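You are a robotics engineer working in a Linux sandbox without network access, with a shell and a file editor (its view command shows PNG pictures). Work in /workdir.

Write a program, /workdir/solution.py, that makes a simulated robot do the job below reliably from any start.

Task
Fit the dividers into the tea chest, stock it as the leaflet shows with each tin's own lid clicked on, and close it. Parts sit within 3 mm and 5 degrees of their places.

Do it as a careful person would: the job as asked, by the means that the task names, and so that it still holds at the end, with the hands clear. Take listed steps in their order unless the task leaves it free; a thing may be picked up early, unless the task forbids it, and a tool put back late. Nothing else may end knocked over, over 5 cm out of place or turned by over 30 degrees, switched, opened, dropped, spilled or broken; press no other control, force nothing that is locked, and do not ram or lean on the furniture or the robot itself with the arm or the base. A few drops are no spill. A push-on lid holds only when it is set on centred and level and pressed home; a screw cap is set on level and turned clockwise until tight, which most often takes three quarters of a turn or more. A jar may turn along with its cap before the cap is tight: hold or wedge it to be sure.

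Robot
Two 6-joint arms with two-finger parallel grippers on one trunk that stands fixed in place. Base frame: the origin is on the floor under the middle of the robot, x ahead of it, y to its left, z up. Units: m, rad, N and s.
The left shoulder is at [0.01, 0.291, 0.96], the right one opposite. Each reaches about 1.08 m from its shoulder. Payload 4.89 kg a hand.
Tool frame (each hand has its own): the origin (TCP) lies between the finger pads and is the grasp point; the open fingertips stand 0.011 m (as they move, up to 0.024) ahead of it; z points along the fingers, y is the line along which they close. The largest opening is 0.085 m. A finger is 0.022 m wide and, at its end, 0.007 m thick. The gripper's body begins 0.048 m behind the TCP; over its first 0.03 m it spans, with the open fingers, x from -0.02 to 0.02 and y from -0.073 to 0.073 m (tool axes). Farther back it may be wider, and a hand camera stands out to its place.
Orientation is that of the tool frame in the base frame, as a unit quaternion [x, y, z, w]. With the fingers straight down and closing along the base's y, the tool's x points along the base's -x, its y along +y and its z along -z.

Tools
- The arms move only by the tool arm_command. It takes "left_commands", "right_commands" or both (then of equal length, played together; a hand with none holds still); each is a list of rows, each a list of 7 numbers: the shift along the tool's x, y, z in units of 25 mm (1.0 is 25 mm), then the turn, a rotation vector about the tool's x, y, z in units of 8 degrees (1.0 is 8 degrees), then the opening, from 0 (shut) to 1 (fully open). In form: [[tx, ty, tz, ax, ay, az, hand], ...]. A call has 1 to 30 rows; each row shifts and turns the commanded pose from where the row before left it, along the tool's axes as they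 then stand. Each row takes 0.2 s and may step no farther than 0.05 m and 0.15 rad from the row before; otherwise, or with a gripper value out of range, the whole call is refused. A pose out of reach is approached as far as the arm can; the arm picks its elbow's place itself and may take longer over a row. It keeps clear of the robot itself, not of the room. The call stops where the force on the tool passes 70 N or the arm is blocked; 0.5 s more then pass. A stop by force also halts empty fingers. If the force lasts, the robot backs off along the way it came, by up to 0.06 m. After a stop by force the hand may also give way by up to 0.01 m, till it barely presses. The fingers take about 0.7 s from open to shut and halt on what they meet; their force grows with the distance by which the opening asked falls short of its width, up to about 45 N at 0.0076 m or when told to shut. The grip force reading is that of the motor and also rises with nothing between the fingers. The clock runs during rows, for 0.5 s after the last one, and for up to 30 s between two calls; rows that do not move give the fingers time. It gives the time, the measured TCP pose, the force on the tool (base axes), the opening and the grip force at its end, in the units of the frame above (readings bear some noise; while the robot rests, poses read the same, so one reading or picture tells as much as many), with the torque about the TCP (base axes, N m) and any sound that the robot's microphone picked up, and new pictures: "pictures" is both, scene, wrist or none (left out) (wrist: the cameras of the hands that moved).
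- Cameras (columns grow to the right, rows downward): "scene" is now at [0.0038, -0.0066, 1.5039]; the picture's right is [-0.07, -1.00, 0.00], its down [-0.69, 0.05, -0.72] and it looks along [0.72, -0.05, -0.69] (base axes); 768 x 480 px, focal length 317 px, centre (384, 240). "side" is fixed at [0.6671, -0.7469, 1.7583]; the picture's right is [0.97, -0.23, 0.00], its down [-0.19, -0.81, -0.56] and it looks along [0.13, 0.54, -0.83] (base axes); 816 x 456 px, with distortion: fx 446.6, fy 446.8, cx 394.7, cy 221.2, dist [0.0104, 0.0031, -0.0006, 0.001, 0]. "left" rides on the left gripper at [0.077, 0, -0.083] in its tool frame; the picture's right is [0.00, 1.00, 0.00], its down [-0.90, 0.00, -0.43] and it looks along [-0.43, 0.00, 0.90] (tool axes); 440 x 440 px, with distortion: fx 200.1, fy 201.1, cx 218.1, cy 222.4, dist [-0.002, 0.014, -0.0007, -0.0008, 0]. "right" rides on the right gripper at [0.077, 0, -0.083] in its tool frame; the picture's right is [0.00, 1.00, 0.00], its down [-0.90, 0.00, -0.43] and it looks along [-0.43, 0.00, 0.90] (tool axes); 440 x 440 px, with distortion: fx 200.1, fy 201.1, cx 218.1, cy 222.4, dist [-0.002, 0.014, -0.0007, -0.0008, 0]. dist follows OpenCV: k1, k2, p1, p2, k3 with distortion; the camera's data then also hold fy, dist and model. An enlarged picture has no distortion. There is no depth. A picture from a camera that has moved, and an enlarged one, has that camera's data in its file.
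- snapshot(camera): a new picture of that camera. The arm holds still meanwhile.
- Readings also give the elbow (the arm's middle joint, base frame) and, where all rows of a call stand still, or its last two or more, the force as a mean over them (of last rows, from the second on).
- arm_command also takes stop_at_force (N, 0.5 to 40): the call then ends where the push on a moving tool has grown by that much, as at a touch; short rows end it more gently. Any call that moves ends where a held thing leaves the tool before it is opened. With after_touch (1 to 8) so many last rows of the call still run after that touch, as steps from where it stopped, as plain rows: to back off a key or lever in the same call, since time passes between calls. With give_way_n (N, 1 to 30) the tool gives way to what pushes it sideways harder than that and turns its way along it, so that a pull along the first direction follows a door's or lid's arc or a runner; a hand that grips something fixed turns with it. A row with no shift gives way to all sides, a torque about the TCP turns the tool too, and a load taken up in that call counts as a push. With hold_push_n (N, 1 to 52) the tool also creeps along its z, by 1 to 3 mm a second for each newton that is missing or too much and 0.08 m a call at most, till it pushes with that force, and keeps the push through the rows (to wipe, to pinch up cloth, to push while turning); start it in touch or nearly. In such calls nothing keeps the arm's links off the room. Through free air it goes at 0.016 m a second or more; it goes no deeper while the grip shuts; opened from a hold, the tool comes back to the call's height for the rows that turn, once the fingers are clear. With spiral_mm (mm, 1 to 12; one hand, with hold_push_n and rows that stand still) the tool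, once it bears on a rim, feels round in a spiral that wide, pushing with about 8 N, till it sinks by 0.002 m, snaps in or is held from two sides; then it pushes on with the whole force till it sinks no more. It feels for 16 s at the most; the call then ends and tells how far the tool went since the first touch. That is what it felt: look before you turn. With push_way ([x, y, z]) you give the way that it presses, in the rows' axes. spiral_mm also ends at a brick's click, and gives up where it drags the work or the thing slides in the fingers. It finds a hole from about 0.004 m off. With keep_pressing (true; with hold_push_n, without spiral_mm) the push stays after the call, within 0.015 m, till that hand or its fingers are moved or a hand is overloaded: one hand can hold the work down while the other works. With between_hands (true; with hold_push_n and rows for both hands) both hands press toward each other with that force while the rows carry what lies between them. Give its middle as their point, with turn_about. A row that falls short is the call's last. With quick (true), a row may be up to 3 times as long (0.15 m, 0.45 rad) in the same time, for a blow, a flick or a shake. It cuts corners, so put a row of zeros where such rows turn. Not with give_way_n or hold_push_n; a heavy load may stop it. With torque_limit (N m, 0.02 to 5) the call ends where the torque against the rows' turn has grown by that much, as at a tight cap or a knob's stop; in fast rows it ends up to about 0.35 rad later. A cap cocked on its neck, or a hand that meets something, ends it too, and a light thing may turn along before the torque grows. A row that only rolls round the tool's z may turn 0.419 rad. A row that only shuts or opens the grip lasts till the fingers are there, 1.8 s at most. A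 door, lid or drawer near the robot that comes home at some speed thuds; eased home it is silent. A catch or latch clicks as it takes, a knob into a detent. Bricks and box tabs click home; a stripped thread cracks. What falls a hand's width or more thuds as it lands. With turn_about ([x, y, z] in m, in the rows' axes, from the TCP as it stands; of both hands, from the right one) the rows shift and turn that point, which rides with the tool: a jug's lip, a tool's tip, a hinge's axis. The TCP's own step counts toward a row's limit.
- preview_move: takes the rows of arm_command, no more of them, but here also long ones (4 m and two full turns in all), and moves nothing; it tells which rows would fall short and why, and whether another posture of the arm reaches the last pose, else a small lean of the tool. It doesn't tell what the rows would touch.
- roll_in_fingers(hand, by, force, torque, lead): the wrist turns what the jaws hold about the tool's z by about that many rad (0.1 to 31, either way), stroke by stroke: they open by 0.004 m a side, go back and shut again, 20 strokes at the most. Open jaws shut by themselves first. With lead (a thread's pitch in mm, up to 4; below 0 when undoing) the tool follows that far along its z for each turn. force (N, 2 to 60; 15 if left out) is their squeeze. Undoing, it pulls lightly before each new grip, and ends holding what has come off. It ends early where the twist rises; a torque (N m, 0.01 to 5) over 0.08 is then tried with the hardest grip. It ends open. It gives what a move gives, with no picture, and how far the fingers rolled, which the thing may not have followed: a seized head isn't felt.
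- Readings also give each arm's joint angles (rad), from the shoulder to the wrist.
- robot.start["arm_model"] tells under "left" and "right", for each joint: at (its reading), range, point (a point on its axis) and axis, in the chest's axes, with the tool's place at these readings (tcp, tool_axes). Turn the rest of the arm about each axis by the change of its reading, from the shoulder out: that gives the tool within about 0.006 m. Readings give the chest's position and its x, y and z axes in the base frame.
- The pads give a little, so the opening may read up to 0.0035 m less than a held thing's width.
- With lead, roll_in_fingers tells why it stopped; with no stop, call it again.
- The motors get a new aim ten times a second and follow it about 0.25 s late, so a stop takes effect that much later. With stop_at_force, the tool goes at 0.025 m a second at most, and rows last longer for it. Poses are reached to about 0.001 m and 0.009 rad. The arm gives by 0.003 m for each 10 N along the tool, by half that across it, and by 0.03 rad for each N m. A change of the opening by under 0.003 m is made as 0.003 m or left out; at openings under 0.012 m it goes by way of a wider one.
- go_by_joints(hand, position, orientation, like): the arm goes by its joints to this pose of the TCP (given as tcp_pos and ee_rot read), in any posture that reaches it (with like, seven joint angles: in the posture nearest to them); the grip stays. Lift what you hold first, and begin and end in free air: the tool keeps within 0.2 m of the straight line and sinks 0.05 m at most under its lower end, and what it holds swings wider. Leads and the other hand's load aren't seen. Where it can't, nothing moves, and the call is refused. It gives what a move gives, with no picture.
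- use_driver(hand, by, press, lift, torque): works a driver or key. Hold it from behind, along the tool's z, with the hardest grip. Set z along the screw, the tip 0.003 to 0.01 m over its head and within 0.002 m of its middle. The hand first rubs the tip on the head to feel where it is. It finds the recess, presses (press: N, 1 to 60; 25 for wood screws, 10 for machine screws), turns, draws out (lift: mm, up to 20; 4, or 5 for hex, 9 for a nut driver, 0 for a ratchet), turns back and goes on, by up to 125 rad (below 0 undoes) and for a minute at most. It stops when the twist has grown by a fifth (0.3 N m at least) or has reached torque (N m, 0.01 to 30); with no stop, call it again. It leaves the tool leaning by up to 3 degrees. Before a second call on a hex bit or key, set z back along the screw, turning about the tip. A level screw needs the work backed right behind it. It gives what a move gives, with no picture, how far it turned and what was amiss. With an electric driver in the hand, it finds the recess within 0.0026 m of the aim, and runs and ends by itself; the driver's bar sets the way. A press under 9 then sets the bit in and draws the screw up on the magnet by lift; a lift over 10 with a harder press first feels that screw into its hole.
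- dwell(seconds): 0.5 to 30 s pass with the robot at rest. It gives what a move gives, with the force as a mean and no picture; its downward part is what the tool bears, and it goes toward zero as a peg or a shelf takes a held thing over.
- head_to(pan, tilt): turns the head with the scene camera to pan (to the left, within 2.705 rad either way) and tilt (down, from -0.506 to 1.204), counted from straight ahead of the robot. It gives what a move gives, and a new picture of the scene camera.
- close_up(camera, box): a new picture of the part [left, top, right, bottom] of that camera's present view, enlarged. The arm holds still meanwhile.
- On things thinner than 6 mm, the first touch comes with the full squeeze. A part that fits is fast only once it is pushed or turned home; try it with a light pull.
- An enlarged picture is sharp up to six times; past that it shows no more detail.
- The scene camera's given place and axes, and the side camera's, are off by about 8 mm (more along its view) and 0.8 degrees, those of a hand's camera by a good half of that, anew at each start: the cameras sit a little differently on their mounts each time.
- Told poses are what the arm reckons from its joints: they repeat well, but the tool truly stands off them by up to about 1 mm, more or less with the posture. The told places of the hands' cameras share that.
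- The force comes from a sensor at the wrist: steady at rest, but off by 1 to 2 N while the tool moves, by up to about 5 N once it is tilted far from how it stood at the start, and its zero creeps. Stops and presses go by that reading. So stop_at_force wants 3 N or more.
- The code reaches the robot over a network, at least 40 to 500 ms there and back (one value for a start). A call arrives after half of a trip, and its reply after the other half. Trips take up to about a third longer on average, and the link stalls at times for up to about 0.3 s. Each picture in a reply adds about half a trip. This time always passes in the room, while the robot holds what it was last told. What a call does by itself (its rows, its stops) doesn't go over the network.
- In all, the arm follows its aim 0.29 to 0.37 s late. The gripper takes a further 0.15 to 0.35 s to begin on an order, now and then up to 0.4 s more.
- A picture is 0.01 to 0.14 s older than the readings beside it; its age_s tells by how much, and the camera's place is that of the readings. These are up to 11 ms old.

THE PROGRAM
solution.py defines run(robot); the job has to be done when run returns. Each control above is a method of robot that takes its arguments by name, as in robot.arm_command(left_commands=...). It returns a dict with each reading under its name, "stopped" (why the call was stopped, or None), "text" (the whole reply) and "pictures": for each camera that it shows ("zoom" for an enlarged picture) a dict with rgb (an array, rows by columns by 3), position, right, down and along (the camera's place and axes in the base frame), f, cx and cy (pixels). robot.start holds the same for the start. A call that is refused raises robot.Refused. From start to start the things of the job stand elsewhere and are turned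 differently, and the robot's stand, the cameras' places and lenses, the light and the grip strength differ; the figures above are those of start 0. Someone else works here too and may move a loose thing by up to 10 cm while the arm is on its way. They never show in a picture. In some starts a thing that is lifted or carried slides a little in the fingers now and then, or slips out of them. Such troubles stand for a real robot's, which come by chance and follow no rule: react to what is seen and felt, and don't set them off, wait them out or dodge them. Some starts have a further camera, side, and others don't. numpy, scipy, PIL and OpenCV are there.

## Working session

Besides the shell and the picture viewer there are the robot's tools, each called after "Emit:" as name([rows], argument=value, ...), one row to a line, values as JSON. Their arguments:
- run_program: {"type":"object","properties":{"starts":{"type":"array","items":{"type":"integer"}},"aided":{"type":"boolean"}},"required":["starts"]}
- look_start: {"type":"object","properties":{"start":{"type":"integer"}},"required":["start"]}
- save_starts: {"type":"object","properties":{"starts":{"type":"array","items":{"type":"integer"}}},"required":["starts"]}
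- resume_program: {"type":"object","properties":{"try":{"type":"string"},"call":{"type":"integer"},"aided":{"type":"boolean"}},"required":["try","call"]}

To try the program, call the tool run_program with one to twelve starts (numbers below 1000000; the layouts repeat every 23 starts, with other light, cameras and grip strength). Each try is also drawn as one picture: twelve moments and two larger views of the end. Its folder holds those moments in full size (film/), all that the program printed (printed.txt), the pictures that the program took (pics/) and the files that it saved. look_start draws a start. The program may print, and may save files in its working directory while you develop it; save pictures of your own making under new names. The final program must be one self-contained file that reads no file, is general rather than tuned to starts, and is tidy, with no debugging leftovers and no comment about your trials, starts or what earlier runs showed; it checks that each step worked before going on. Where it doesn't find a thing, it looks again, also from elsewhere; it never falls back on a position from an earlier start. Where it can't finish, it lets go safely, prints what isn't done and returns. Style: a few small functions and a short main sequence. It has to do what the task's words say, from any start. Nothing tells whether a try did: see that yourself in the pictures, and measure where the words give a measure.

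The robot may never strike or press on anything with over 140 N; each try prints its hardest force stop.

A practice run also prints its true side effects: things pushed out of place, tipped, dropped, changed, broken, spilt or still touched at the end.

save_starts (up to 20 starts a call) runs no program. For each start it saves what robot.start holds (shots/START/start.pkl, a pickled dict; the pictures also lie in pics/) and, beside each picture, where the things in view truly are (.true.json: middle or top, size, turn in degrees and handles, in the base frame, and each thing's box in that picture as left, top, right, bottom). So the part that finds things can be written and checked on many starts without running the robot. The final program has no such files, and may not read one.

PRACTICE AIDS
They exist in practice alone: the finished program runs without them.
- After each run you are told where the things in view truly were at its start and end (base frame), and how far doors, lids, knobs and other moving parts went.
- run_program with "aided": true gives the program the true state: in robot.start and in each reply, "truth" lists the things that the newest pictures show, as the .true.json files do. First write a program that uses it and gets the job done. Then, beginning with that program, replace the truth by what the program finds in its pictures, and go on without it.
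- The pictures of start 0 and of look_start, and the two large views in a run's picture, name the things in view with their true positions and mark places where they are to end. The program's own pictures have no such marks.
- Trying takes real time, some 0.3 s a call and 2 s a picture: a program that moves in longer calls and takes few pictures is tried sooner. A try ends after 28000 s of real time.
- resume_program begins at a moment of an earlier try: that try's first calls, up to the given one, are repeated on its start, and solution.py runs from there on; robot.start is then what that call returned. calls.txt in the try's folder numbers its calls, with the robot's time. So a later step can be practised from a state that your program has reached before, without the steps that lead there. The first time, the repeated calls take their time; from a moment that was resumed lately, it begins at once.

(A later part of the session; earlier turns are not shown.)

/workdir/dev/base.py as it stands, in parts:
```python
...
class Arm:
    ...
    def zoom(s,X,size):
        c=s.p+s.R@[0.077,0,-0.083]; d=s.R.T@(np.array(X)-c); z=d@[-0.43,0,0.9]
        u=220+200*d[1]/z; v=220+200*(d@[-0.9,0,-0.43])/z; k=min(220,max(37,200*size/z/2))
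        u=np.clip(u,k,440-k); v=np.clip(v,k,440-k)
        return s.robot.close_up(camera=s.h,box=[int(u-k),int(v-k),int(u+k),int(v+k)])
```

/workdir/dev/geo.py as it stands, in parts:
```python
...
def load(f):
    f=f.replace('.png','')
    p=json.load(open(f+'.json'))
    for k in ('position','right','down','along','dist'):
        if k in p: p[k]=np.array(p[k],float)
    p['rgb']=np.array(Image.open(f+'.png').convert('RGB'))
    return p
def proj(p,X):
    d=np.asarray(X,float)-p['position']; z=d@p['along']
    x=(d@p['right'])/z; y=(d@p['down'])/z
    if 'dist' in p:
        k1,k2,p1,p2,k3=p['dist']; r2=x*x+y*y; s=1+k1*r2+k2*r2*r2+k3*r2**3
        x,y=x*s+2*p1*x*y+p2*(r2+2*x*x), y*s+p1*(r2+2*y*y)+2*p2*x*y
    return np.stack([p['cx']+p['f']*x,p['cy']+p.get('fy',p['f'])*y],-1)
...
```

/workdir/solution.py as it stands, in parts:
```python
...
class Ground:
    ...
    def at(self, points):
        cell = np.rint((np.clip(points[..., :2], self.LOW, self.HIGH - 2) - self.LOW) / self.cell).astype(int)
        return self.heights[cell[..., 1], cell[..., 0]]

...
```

Emit:
run_program(starts=[46,25,26,27,28,29,30,31,32,33,34], aided=true)

```text
start 46: the program ran to its end; ended at 63 s after 26 calls; force stops 0; side effects: none; picture: runs/013_start46/film.png
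truly, at the start (base frame, m): tea chest middle [0.788, 0.068, 0.777], turned -10.0 degrees; long divider middle [0.78, 0.322, 0.768], turned -101.0 degrees; short divider middle [0.68, 0.342, 0.768], turned -101.0 degrees; short divider middle [0.714, 0.335, 0.768], turned -101.0 degrees; short divider middle [0.747, 0.329, 0.768], turned -101.0 degrees; red tea tin middle [0.986, 0.108, 0.768], turned 157.0 degrees; green tea tin middle [0.806, -0.309, 0.768], turned -64.0 degrees; blue tea tin middle [0.953, -0.533, 0.768], turned -168.0 degrees; yellow tea tin middle [0.707, -0.375, 0.768], turned -111.0 degrees; teal tea bag carton middle [0.795, -0.094, 0.77], turned 114.0 degrees; white tea bag carton middle [0.705, -0.206, 0.77], turned -81.0 degrees; purple tea bag carton middle [1.021, -0.331, 0.77], turned -22.0 degrees; orange tea bag carton middle [0.799, -0.529, 0.77], turned -147.0 degrees; tea chest lid middle [1.067, 0.326, 0.757], turned 134.0 degrees; red tin lid middle [1.104, -0.459, 0.745], turned -172.0 degrees; green tin lid middle [0.914, -0.094, 0.745], turned 131.0 degrees
truly, at the end (base frame, m): tea chest middle [0.788, 0.068, 0.777], turned -10.0 degrees; long divider middle [0.78, 0.322, 0.768], turned -101.0 degrees; short divider middle [0.68, 0.342, 0.768], turned -101.0 degrees; short divider middle [0.714, 0.335, 0.768], turned -101.0 degrees; short divider middle [0.747, 0.329, 0.768], turned -101.0 degrees; red tea tin middle [0.986, 0.108, 0.768], turned 157.0 degrees; green tea tin middle [0.806, -0.309, 0.768], turned -64.0 degrees; blue tea tin middle [0.953, -0.533, 0.768], turned -168.0 degrees; yellow tea tin middle [0.707, -0.375, 0.768], turned -111.0 degrees; teal tea bag carton middle [0.795, -0.094, 0.77],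 turned 114.0 degrees; white tea bag carton middle [0.705, -0.206, 0.77], turned -81.0 degrees; purple tea bag carton middle [1.021, -0.331, 0.77], turned -22.0 degrees; orange tea bag carton middle [0.799, -0.529, 0.77], turned -147.0 degrees; tea chest lid middle [1.067, 0.326, 0.757], turned 134.0 degrees; red tin lid middle [1.104, -0.459, 0.745], turned -172.0 degrees; green tin lid middle [0.914, -0.094, 0.745], turned 131.0 degrees

start 25: the program ran to its end; ended at 55 s after 26 calls; force stops 0; side effects: none; picture: runs/013_start25/film.png
truly, at the start (base frame, m): tea chest middle [0.736, 0.057, 0.777], turned 138.0 degrees; long divider middle [0.724, 0.38, 0.768], turned -90.0 degrees; short divider middle [0.622, 0.38, 0.768], turned -90.0 degrees; short divider middle [0.656, 0.38, 0.768], turned -90.0 degrees; short divider middle [0.69, 0.38, 0.768], turned -90.0 degrees; red tea tin middle [0.792, -0.286, 0.768], turned 88.0 degrees; green tea tin middle [0.968, -0.044, 0.768], turned -124.0 degrees; blue tea tin middle [0.868, -0.388, 0.768], turned 11.0 degrees; yellow tea tin middle [0.907, -0.149, 0.768], turned 168.0 degrees; teal tea bag carton middle [0.701, -0.311, 0.77], turned -61.0 degrees; white tea bag carton middle [0.645, -0.21, 0.77], turned -155.0 degrees; purple tea bag carton middle [0.769, -0.15, 0.77], turned -54.0 degrees; orange tea bag carton middle [0.71, -0.447, 0.77], turned -173.0 degrees; tea chest lid middle [0.874, 0.447, 0.757], turned -73.0 degrees; red tin lid middle [0.829, -0.474, 0.745], turned 58.0 degrees; green tin lid middle [0.96, 0.121, 0.745], turned -13.0 degrees
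truly, at the end (base frame, m): tea chest middle [0.736, 0.057, 0.777], turned 138.0 degrees; long divider middle [0.724, 0.38, 0.768], turned -90.0 degrees; short divider middle [0.622, 0.38, 0.768], turned -90.0 degrees; short divider middle [0.656, 0.38, 0.768], turned -90.0 degrees; short divider middle [0.69, 0.38, 0.768], turned -90.0 degrees; red tea tin middle [0.792, -0.286, 0.768], turned 88.0 degrees; green tea tin middle [0.968, -0.044, 0.768], turned -124.0 degrees; blue tea tin middle [0.868, -0.388, 0.768], turned 11.0 degrees; yellow tea tin middle [0.907, -0.149, 0.768], turned 168.0 degrees; teal tea bag carton middle [0.701, -0.311, 0.77], turned -61.0 degrees; white tea bag carton middle [0.645, -0.21, 0.77], turned -155.0 degrees; purple tea bag carton middle [0.769, -0.15, 0.77], turned -54.0 degrees; orange tea bag carton middle [0.71, -0.447, 0.77], turned -173.0 degrees; tea chest lid middle [0.874, 0.447, 0.757], turned -73.0 degrees; red tin lid middle [0.829, -0.474, 0.745], turned 58.0 degrees; green tin lid middle [0.96, 0.121, 0.745], turned -13.0 degrees

start 26: the program ran to its end; ended at 64 s after 26 calls; force stops 0; side effects: none; picture: runs/013_start26/film.png
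truly, at the start (base frame, m): tea chest middle [0.741, 0.222, 0.777], turned 82.0 degrees; long divider middle [0.775, 0.537, 0.768], turned -90.0 degrees; short divider middle [0.673, 0.538, 0.768], turned -90.0 degrees; short divider middle [0.707, 0.537, 0.768], turned -90.0 degrees; short divider middle [0.741, 0.537, 0.768], turned -90.0 degrees; red tea tin middle [0.678, -0.019, 0.768], turned 33.0 degrees; green tea tin middle [0.9, -0.154, 0.768], turned -1.0 degrees; blue tea tin middle [0.659, -0.3, 0.768], turned 145.0 degrees; yellow tea tin middle [0.797, -0.213, 0.768], turned 102.0 degrees; teal tea bag carton middle [0.85, 0.027, 0.77], turned 169.0 degrees; white tea bag carton middle [0.609, -0.119, 0.77], turned 100.0 degrees; purple tea bag carton middle [0.819, -0.339, 0.77], turned 55.0 degrees; orange tea bag carton middle [0.767, -0.087, 0.77], turned 82.0 degrees; tea chest lid middle [0.983, 0.546, 0.757], turned 17.0 degrees; red tin lid middle [0.992, -0.265, 0.745], turned 76.0 degrees; green tin lid middle [0.891, 0.241, 0.745], turned 17.0 degrees
truly, at the end (base frame, m): tea chest middle [0.741, 0.222, 0.777], turned 82.0 degrees; long divider middle [0.775, 0.537, 0.768], turned -90.0 degrees; short divider middle [0.673, 0.538, 0.768], turned -90.0 degrees; short divider middle [0.707, 0.537, 0.768], turned -90.0 degrees; short divider middle [0.741, 0.537, 0.768], turned -90.0 degrees; red tea tin middle [0.678, -0.019, 0.768], turned 33.0 degrees; green tea tin middle [0.9, -0.154, 0.768], turned -1.0 degrees; blue tea tin middle [0.659, -0.3, 0.768], turned 145.0 degrees; yellow tea tin middle [0.797, -0.213, 0.768], turned 102.0 degrees; teal tea bag carton middle [0.85, 0.027, 0.77], turned 169.0 degrees; white tea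 bag carton middle [0.609, -0.119, 0.77], turned 100.0 degrees; purple tea bag carton middle [0.819, -0.339, 0.77], turned 55.0 degrees; orange tea bag carton middle [0.767, -0.087, 0.77], turned 82.0 degrees; tea chest lid middle [0.983, 0.546, 0.757], turned 17.0 degrees; red tin lid middle [0.992, -0.265, 0.745], turned 76.0 degrees; green tin lid middle [0.891, 0.241, 0.745], turned 17.0 degrees

start 27: the program ran to its end; ended at 56 s after 26 calls; force stops 0; side effects: none; picture: runs/013_start27/film.png
truly, at the start (base frame, m): tea chest middle [0.854, 0.026, 0.777], turned -98.0 degrees; long divider middle [0.795, 0.342, 0.768], turned -91.0 degrees; short divider middle [0.693, 0.344, 0.768], turned -91.0 degrees; short divider middle [0.727, 0.343, 0.768], turned -91.0 degrees; short divider middle [0.761, 0.343, 0.768], turned -91.0 degrees; red tea tin middle [0.635, -0.367, 0.768], turned 73.0 degrees; green tea tin middle [0.806, -0.373, 0.768], turned 163.0 degrees; blue tea tin middle [0.878, -0.467, 0.768], turned 4.0 degrees; yellow tea tin middle [0.708, -0.452, 0.768], turned 24.0 degrees; teal tea bag carton middle [0.908, -0.186, 0.77], turned -67.0 degrees; white tea bag carton middle [1.025, -0.273, 0.77], turned -22.0 degrees; purple tea bag carton middle [0.72, -0.256, 0.77], turned -85.0 degrees; orange tea bag carton middle [0.731, -0.164, 0.77], turned 23.0 degrees; tea chest lid middle [0.959, 0.43, 0.757], turned 95.0 degrees; red tin lid middle [0.898, -0.268, 0.745], turned 113.0 degrees; green tin lid middle [0.688, 0.067, 0.745], turned 57.0 degrees
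truly, at the end (base frame, m): tea chest middle [0.854, 0.026, 0.777], turned -98.0 degrees; long divider middle [0.795, 0.342, 0.768], turned -91.0 degrees; short divider middle [0.693, 0.344, 0.768], turned -91.0 degrees; short divider middle [0.727, 0.343, 0.768], turned -91.0 degrees; short divider middle [0.761, 0.343, 0.768], turned -91.0 degrees; red tea tin middle [0.635, -0.367, 0.768], turned 73.0 degrees; green tea tin middle [0.806, -0.373, 0.768], turned 163.0 degrees; blue tea tin middle [0.878, -0.467, 0.768], turned 4.0 degrees; yellow tea tin middle [0.708, -0.452, 0.768], turned 24.0 degrees; teal tea bag carton middle [0.908, -0.186, 0.77], turned -67.0 degrees; white tea bag carton middle [1.025, -0.273, 0.77], turned -22.0 degrees; purple tea bag carton middle [0.72, -0.256, 0.77], turned -85.0 degrees; orange tea bag carton middle [0.731, -0.164, 0.77], turned 23.0 degrees; tea chest lid middle [0.959, 0.43, 0.757], turned 95.0 degrees; red tin lid middle [0.898, -0.268, 0.745], turned 113.0 degrees; green tin lid middle [0.688, 0.067, 0.745], turned 57.0 degrees

start 28: the program ran to its end; ended at 63 s after 26 calls; force stops 0; side effects: none; picture: runs/013_start28/film.png
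truly, at the start (base frame, m): tea chest middle [0.803, 0.196, 0.777], turned -91.0 degrees; long divider middle [0.739, 0.469, 0.768], turned -101.0 degrees; short divider middle [0.638, 0.488, 0.768], turned -101.0 degrees; short divider middle [0.672, 0.482, 0.768], turned -101.0 degrees; short divider middle [0.705, 0.475, 0.768], turned -101.0 degrees; red tea tin middle [0.654, 0.293, 0.768], turned 131.0 degrees; green tea tin middle [0.786, 0.015, 0.768], turned -126.0 degrees; blue tea tin middle [0.77, -0.304, 0.768], turned -65.0 degrees; yellow tea tin middle [0.659, -0.287, 0.768], turned -106.0 degrees; teal tea bag carton middle [0.921, 0.091, 0.77], turned 25.0 degrees; white tea bag carton middle [0.717, -0.091, 0.77], turned 179.0 degrees; purple tea bag carton middle [0.955, -0.196, 0.77], turned 121.0 degrees; orange tea bag carton middle [0.627, -0.13, 0.77], turned 144.0 degrees; tea chest lid middle [0.909, 0.486, 0.757], turned -100.0 degrees; red tin lid middle [0.991, -0.287, 0.745], turned -143.0 degrees; green tin lid middle [0.93, -0.005, 0.745], turned -104.0 degrees
truly, at the end (base frame, m): tea chest middle [0.803, 0.196, 0.777], turned -91.0 degrees; long divider middle [0.739, 0.469, 0.768], turned -101.0 degrees; short divider middle [0.638, 0.488, 0.768], turned -101.0 degrees; short divider middle [0.672, 0.482, 0.768], turned -101.0 degrees; short divider middle [0.705, 0.475, 0.768], turned -101.0 degrees; red tea tin middle [0.654, 0.293, 0.768], turned 131.0 degrees; green tea tin middle [0.786, 0.015, 0.768], turned -126.0 degrees; blue tea tin middle [0.77, -0.304, 0.768], turned -65.0 degrees; yellow tea tin middle [0.659, -0.287, 0.768], turned -106.0 degrees; teal tea bag carton middle [0.921, 0.091, 0.77], turned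 25.0 degrees; white tea bag carton middle [0.717, -0.091, 0.77], turned 179.0 degrees; purple tea bag carton middle [0.955, -0.196, 0.77], turned 121.0 degrees; orange tea bag carton middle [0.627, -0.13, 0.77], turned 144.0 degrees; tea chest lid middle [0.909, 0.486, 0.757], turned -100.0 degrees; red tin lid middle [0.991, -0.287, 0.745], turned -143.0 degrees; green tin lid middle [0.93, -0.005, 0.745], turned -104.0 degrees

start 29: the program ran to its end; ended at 58 s after 26 calls; force stops 0; side effects: none; picture: runs/013_start29/film.png
truly, at the start (base frame, m): tea chest middle [0.837, 0.113, 0.777], turned 148.0 degrees; long divider middle [0.793, 0.427, 0.768], turned -99.0 degrees; short divider middle [0.692, 0.443, 0.768], turned -99.0 degrees; short divider middle [0.726, 0.438, 0.768], turned -99.0 degrees; short divider middle [0.759, 0.432, 0.768], turned -99.0 degrees; red tea tin middle [0.627, -0.132, 0.768], turned -93.0 degrees; green tea tin middle [0.617, -0.25, 0.768], turned -133.0 degrees; blue tea tin middle [1.021, -0.185, 0.768], turned -31.0 degrees; yellow tea tin middle [0.75, -0.264, 0.768], turned 107.0 degrees; teal tea bag carton middle [1.036, -0.107, 0.77], turned -83.0 degrees; white tea bag carton middle [0.906, -0.303, 0.77], turned 35.0 degrees; purple tea bag carton middle [0.7, -0.064, 0.77], turned -8.0 degrees; orange tea bag carton middle [0.685, -0.41, 0.77], turned -117.0 degrees; tea chest lid middle [0.932, 0.448, 0.757], turned -76.0 degrees; red tin lid middle [0.945, -0.417, 0.745], turned -54.0 degrees; green tin lid middle [0.704, -0.158, 0.745], turned -68.0 degrees
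truly, at the end (base frame, m): tea chest middle [0.837, 0.113, 0.777], turned 148.0 degrees; long divider middle [0.793, 0.427, 0.768], turned -99.0 degrees; short divider middle [0.692, 0.443, 0.768], turned -99.0 degrees; short divider middle [0.726, 0.438, 0.768], turned -99.0 degrees; short divider middle [0.759, 0.432, 0.768], turned -99.0 degrees; red tea tin middle [0.627, -0.132, 0.768], turned -93.0 degrees; green tea tin middle [0.617, -0.25, 0.768], turned -133.0 degrees; blue tea tin middle [1.021, -0.185, 0.768], turned -31.0 degrees; yellow tea tin middle [0.75, -0.264, 0.768], turned 107.0 degrees; teal tea bag carton middle [1.036, -0.107, 0.77], turned -83.0 degrees; white tea bag carton middle [0.906, -0.303, 0.77], turned 35.0 degrees; purple tea bag carton middle [0.7, -0.064, 0.77], turned -8.0 degrees; orange tea bag carton middle [0.685, -0.41, 0.77], turned -117.0 degrees; tea chest lid middle [0.932, 0.448, 0.757], turned -76.0 degrees; red tin lid middle [0.945, -0.417, 0.745], turned -54.0 degrees; green tin lid middle [0.704, -0.158, 0.745], turned -68.0 degrees

start 30: the program ran to its end; ended at 57 s after 26 calls; force stops 0; side effects: none; picture: runs/013_start30/film.png
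truly, at the start (base frame, m): tea chest middle [0.723, 0.16, 0.777], turned 10.0 degrees; long divider middle [0.73, 0.485, 0.768], turned -83.0 degrees; short divider middle [0.628, 0.473, 0.768], turned -83.0 degrees; short divider middle [0.662, 0.477, 0.768], turned -83.0 degrees; short divider middle [0.696, 0.481, 0.768], turned -83.0 degrees; red tea tin middle [0.951, -0.211, 0.768], turned 89.0 degrees; green tea tin middle [0.852, -0.042, 0.768], turned -128.0 degrees; blue tea tin middle [0.648, -0.227, 0.768], turned 149.0 degrees; yellow tea tin middle [0.795, -0.143, 0.768], turned -69.0 degrees; teal tea bag carton middle [0.726, 0.014, 0.77], turned 26.0 degrees; white tea bag carton middle [0.684, -0.069, 0.77], turned -60.0 degrees; purple tea bag carton middle [0.731, -0.303, 0.77], turned -8.0 degrees; orange tea bag carton middle [0.979, -0.093, 0.77], turned -35.0 degrees; tea chest lid middle [0.876, 0.444, 0.757], turned -91.0 degrees; red tin lid middle [0.964, -0.304, 0.745], turned 15.0 degrees; green tin lid middle [0.904, 0.253, 0.745], turned 80.0 degrees
truly, at the end (base frame, m): tea chest middle [0.723, 0.16, 0.777], turned 10.0 degrees; long divider middle [0.73, 0.485, 0.768], turned -83.0 degrees; short divider middle [0.628, 0.473, 0.768], turned -83.0 degrees; short divider middle [0.662, 0.477, 0.768], turned -83.0 degrees; short divider middle [0.696, 0.481, 0.768], turned -83.0 degrees; red tea tin middle [0.951, -0.211, 0.768], turned 89.0 degrees; green tea tin middle [0.852, -0.042, 0.768], turned -128.0 degrees; blue tea tin middle [0.648, -0.227, 0.768], turned 149.0 degrees; yellow tea tin middle [0.795, -0.143, 0.768], turned -69.0 degrees; teal tea bag carton middle [0.726, 0.014, 0.77], turned 26.0 degrees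; white tea bag carton middle [0.684, -0.069, 0.77], turned -60.0 degrees; purple tea bag carton middle [0.731, -0.303, 0.77], turned -8.0 degrees; orange tea bag carton middle [0.979, -0.093, 0.77], turned -35.0 degrees; tea chest lid middle [0.876, 0.444, 0.757], turned -91.0 degrees; red tin lid middle [0.964, -0.304, 0.745], turned 15.0 degrees; green tin lid middle [0.904, 0.253, 0.745], turned 80.0 degrees

start 31: the program ran to its end; ended at 60 s after 26 calls; force stops 0; side effects: none; picture: runs/013_start31/film.png
truly, at the start (base frame, m): tea chest middle [0.824, 0.111, 0.777], turned -93.0 degrees; long divider middle [0.723, 0.406, 0.768], turned -90.0 degrees; short divider middle [0.621, 0.405, 0.768], turned -90.0 degrees; short divider middle [0.655, 0.405, 0.768], turned -90.0 degrees; short divider middle [0.689, 0.406, 0.768], turned -90.0 degrees; red tea tin middle [0.955, -0.153, 0.768], turned -14.0 degrees; green tea tin middle [0.771, -0.382, 0.768], turned -112.0 degrees; blue tea tin middle [0.642, -0.163, 0.768], turned -112.0 degrees; yellow tea tin middle [0.674, -0.283, 0.768], turned -102.0 degrees; teal tea bag carton middle [0.684, 0.147, 0.77], turned 8.0 degrees; white tea bag carton middle [0.669, -0.405, 0.77], turned -133.0 degrees; purple tea bag carton middle [0.953, -0.243, 0.77], turned -13.0 degrees; orange tea bag carton middle [0.852, -0.157, 0.77], turned -67.0 degrees; tea chest lid middle [0.887, 0.431, 0.757], turned -178.0 degrees; red tin lid middle [0.768, -0.181, 0.745], turned 70.0 degrees; green tin lid middle [0.7, 0.004, 0.745], turned 73.0 degrees
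truly, at the end (base frame, m): tea chest middle [0.824, 0.111, 0.777], turned -93.0 degrees; long divider middle [0.723, 0.406, 0.768], turned -90.0 degrees; short divider middle [0.621, 0.405, 0.768], turned -90.0 degrees; short divider middle [0.655, 0.405, 0.768], turned -90.0 degrees; short divider middle [0.689, 0.406, 0.768], turned -90.0 degrees; red tea tin middle [0.955, -0.153, 0.768], turned -14.0 degrees; green tea tin middle [0.771, -0.382, 0.768], turned -112.0 degrees; blue tea tin middle [0.642, -0.163, 0.768], turned -112.0 degrees; yellow tea tin middle [0.674, -0.283, 0.768], turned -102.0 degrees; teal tea bag carton middle [0.684, 0.147, 0.77], turned 8.0 degrees; white tea bag carton middle [0.669, -0.405, 0.77], turned -133.0 degrees; purple tea bag carton middle [0.953, -0.243, 0.77], turned -13.0 degrees; orange tea bag carton middle [0.852, -0.157, 0.77], turned -67.0 degrees; tea chest lid middle [0.887, 0.431, 0.757], turned -178.0 degrees; red tin lid middle [0.768, -0.181, 0.745], turned 70.0 degrees; green tin lid middle [0.7, 0.004, 0.745], turned 73.0 degrees

start 32: the program ran to its end; ended at 63 s after 26 calls; force stops 0; side effects: none; picture: runs/013_start32/film.png
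truly, at the start (base frame, m): tea chest middle [0.887, 0.079, 0.777], turned -91.0 degrees; long divider middle [0.785, 0.365, 0.768], turned -89.0 degrees; short divider middle [0.683, 0.363, 0.768], turned -89.0 degrees; short divider middle [0.717, 0.363, 0.768], turned -89.0 degrees; short divider middle [0.751, 0.364, 0.768], turned -89.0 degrees; red tea tin middle [0.842, -0.158, 0.768], turned 105.0 degrees; green tea tin middle [0.735, 0.074, 0.768], turned 132.0 degrees; blue tea tin middle [0.972, -0.398, 0.768], turned 56.0 degrees; yellow tea tin middle [0.767, -0.387, 0.768], turned -90.0 degrees; teal tea bag carton middle [0.676, -0.056, 0.77], turned 162.0 degrees; white tea bag carton middle [1.032, -0.129, 0.77], turned 156.0 degrees; purple tea bag carton middle [0.731, -0.245, 0.77], turned -88.0 degrees; orange tea bag carton middle [0.718, -0.474, 0.77], turned 132.0 degrees; tea chest lid middle [1.008, 0.424, 0.757], turned -176.0 degrees; red tin lid middle [0.937, -0.285, 0.745], turned 165.0 degrees; green tin lid middle [1.034, -0.237, 0.745], turned 45.0 degrees
truly, at the end (base frame, m): tea chest middle [0.887, 0.079, 0.777], turned -91.0 degrees; long divider middle [0.785, 0.365, 0.768], turned -89.0 degrees; short divider middle [0.683, 0.363, 0.768], turned -89.0 degrees; short divider middle [0.717, 0.363, 0.768], turned -89.0 degrees; short divider middle [0.751, 0.364, 0.768], turned -89.0 degrees; red tea tin middle [0.842, -0.158, 0.768], turned 105.0 degrees; green tea tin middle [0.735, 0.074, 0.768], turned 132.0 degrees; blue tea tin middle [0.972, -0.398, 0.768], turned 56.0 degrees; yellow tea tin middle [0.767, -0.387, 0.768], turned -90.0 degrees; teal tea bag carton middle [0.676, -0.056, 0.77], turned 162.0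 degrees; white tea bag carton middle [1.032, -0.129, 0.77], turned 156.0 degrees; purple tea bag carton middle [0.731, -0.245, 0.77], turned -88.0 degrees; orange tea bag carton middle [0.718, -0.474, 0.77], turned 132.0 degrees; tea chest lid middle [1.008, 0.424, 0.757], turned -176.0 degrees; red tin lid middle [0.937, -0.285, 0.745], turned 165.0 degrees; green tin lid middle [1.034, -0.237, 0.745], turned 45.0 degrees

start 33: the program ran to its end; ended at 57 s after 26 calls; force stops 0; side effects: none; picture: runs/013_start33/film.png
truly, at the start (base frame, m): tea chest middle [0.851, 0.101, 0.777], turned -104.0 degrees; long divider middle [0.725, 0.413, 0.768], turned -99.0 degrees; short divider middle [0.624, 0.429, 0.768], turned -99.0 degrees; short divider middle [0.657, 0.424, 0.768], turned -99.0 degrees; short divider middle [0.691, 0.418, 0.768], turned -99.0 degrees; red tea tin middle [1.081, -0.267, 0.768], turned -118.0 degrees; green tea tin middle [0.619, -0.29, 0.768], turned -90.0 degrees; blue tea tin middle [0.664, -0.188, 0.768], turned 110.0 degrees; yellow tea tin middle [0.68, -0.368, 0.768], turned -95.0 degrees; teal tea bag carton middle [0.797, -0.121, 0.77], turned -68.0 degrees; white tea bag carton middle [0.666, 0.121, 0.77], turned -33.0 degrees; purple tea bag carton middle [0.782, -0.414, 0.77], turned -69.0 degrees; orange tea bag carton middle [0.86, -0.347, 0.77], turned 16.0 degrees; tea chest lid middle [1.02, 0.383, 0.757], turned -4.0 degrees; red tin lid middle [0.988, -0.332, 0.745], turned -120.0 degrees; green tin lid middle [0.709, -0.006, 0.745], turned -14.0 degrees
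truly, at the end (base frame, m): tea chest middle [0.851, 0.101, 0.777], turned -104.0 degrees; long divider middle [0.725, 0.413, 0.768], turned -99.0 degrees; short divider middle [0.624, 0.429, 0.768], turned -99.0 degrees; short divider middle [0.657, 0.424, 0.768], turned -99.0 degrees; short divider middle [0.691, 0.418, 0.768], turned -99.0 degrees; red tea tin middle [1.081, -0.267, 0.768], turned -118.0 degrees; green tea tin middle [0.619, -0.29, 0.768], turned -90.0 degrees; blue tea tin middle [0.664, -0.188, 0.768], turned 110.0 degrees; yellow tea tin middle [0.68, -0.368, 0.768], turned -95.0 degrees; teal tea bag carton middle [0.797, -0.121, 0.77], turned -68.0 degrees; white tea bag carton middle [0.666, 0.121, 0.77], turned -33.0 degrees; purple tea bag carton middle [0.782, -0.414, 0.77], turned -69.0 degrees; orange tea bag carton middle [0.86, -0.347, 0.77], turned 16.0 degrees; tea chest lid middle [1.02, 0.383, 0.757], turned -4.0 degrees; red tin lid middle [0.988, -0.332, 0.745], turned -120.0 degrees; green tin lid middle [0.709, -0.006, 0.745], turned -14.0 degrees

start 34: the program ran to its end; ended at 61 s after 26 calls; force stops 0; side effects: none; picture: runs/013_start34/film.png
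truly, at the start (base frame, m): tea chest middle [0.744, 0.072, 0.777], turned -152.0 degrees; long divider middle [0.732, 0.32, 0.768], turned -76.0 degrees; short divider middle [0.633, 0.296, 0.768], turned -76.0 degrees; short divider middle [0.666, 0.304, 0.768], turned -76.0 degrees; short divider middle [0.699, 0.312, 0.768], turned -76.0 degrees; red tea tin middle [0.856, -0.134, 0.768], turned 100.0 degrees; green tea tin middle [0.954, -0.423, 0.768], turned 1.0 degrees; blue tea tin middle [0.74, -0.141, 0.768], turned -91.0 degrees; yellow tea tin middle [0.794, -0.333, 0.768], turned -12.0 degrees; teal tea bag carton middle [0.643, -0.121, 0.77], turned 60.0 degrees; white tea bag carton middle [0.7, -0.277, 0.77], turned -21.0 degrees; purple tea bag carton middle [0.673, -0.36, 0.77], turned -37.0 degrees; orange tea bag carton middle [0.669, -0.453, 0.77], turned 20.0 degrees; tea chest lid middle [0.851, 0.395, 0.757], turned -89.0 degrees; red tin lid middle [0.823, -0.248, 0.745], turned 105.0 degrees; green tin lid middle [0.936, 0.064, 0.745], turned 80.0 degrees
truly, at the end (base frame, m): tea chest middle [0.744, 0.072, 0.777], turned -152.0 degrees; long divider middle [0.732, 0.32, 0.768], turned -76.0 degrees; short divider middle [0.633, 0.296, 0.768], turned -76.0 degrees; short divider middle [0.666, 0.304, 0.768], turned -76.0 degrees; short divider middle [0.699, 0.312, 0.768], turned -76.0 degrees; red tea tin middle [0.856, -0.134, 0.768], turned 100.0 degrees; green tea tin middle [0.954, -0.423, 0.768], turned 1.0 degrees; blue tea tin middle [0.74, -0.141, 0.768], turned -91.0 degrees; yellow tea tin middle [0.794, -0.333, 0.768], turned -12.0 degrees; teal tea bag carton middle [0.643, -0.121, 0.77], turned 60.0 degrees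; white tea bag carton middle [0.7, -0.277, 0.77], turned -21.0 degrees; purple tea bag carton middle [0.673, -0.36, 0.77], turned -37.0 degrees; orange tea bag carton middle [0.669, -0.453, 0.77], turned 20.0 degrees; tea chest lid middle [0.851, 0.395, 0.757], turned -89.0 degrees; red tin lid middle [0.823, -0.248, 0.745], turned 105.0 degrees; green tin lid middle [0.936, 0.064, 0.745], turned 80.0 degrees
```

```bash
cd /workdir
cat > /tmp/col.py <<'E'
import sys,glob; sys.path.insert(0,'/workdir/dev')
from geo import *
import cv2
W=np.zeros((3*450,4*450,3),np.uint8)
for k,d in enumerate(sorted(glob.glob('/workdir/runs/01[23]_*'))):
    fs=sorted(glob.glob(d+'/pics/*zoom.png'))
    p=load(fs[0]); g=np.stack(np.meshgrid(np.arange(.65,1,.01),np.arange(-.4,.5,.01),[.74]),-1).reshape(-1,3)
    uv=proj(p,g).astype(int); ref=np.median(p['rgb'][uv[:,1],uv[:,0]],0); 
    px=np.concatenate([cv2.GaussianBlur(load(f)['rgb'],(0,0),1).reshape(-1,3) for f in fs[1:3]]).astype(float)
    f=np.log((px/ref+0.1)); c=np.stack([f[:,0]-f[:,1],f[:,2]-f[:,1]],1)
    ij=np.clip((c*130+225).astype(int),0,449); H=np.zeros((450,450)); S=np.zeros((450,450,3))
    np.add.at(H,(ij[:,1],ij[:,0]),1); np.add.at(S,(ij[:,1],ij[:,0]),px)
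    im=np.where(H[...,None]>=3,np.clip(S/np.maximum(H,1)[...,None]*1.4,0,255),255).astype(np.uint8)
    for t in(-1,0,1): im[225+130*t,::4]=0; im[::4,225+130*t]=0
    W[k//4*450:k//4*450+450,k%4*450:k%4*450+450]=im
    print(d[-8:],ref,p['f'])
Image.fromarray(W).save('/tmp/a.png')
E
python3 /tmp/col.py
```

```text
_start24 [103.  92.  82.] 498.3
_start25 [82. 79. 72.] 499.4
_start26 [70. 67. 61.] 499.0
_start27 [77. 76. 68.] 498.8
_start28 [75. 73. 65.] 499.0
_start29 [100.  96.  83.] 499.8
_start30 [91. 87. 77.] 498.9
_start31 [99. 85. 70.] 498.7
_start32 [93. 88. 82.] 498.1
_start33 [78. 74. 68.] 498.6
_start34 [77. 75. 71.] 498.9
_start46 [104. 105.  95.] 499.2
```

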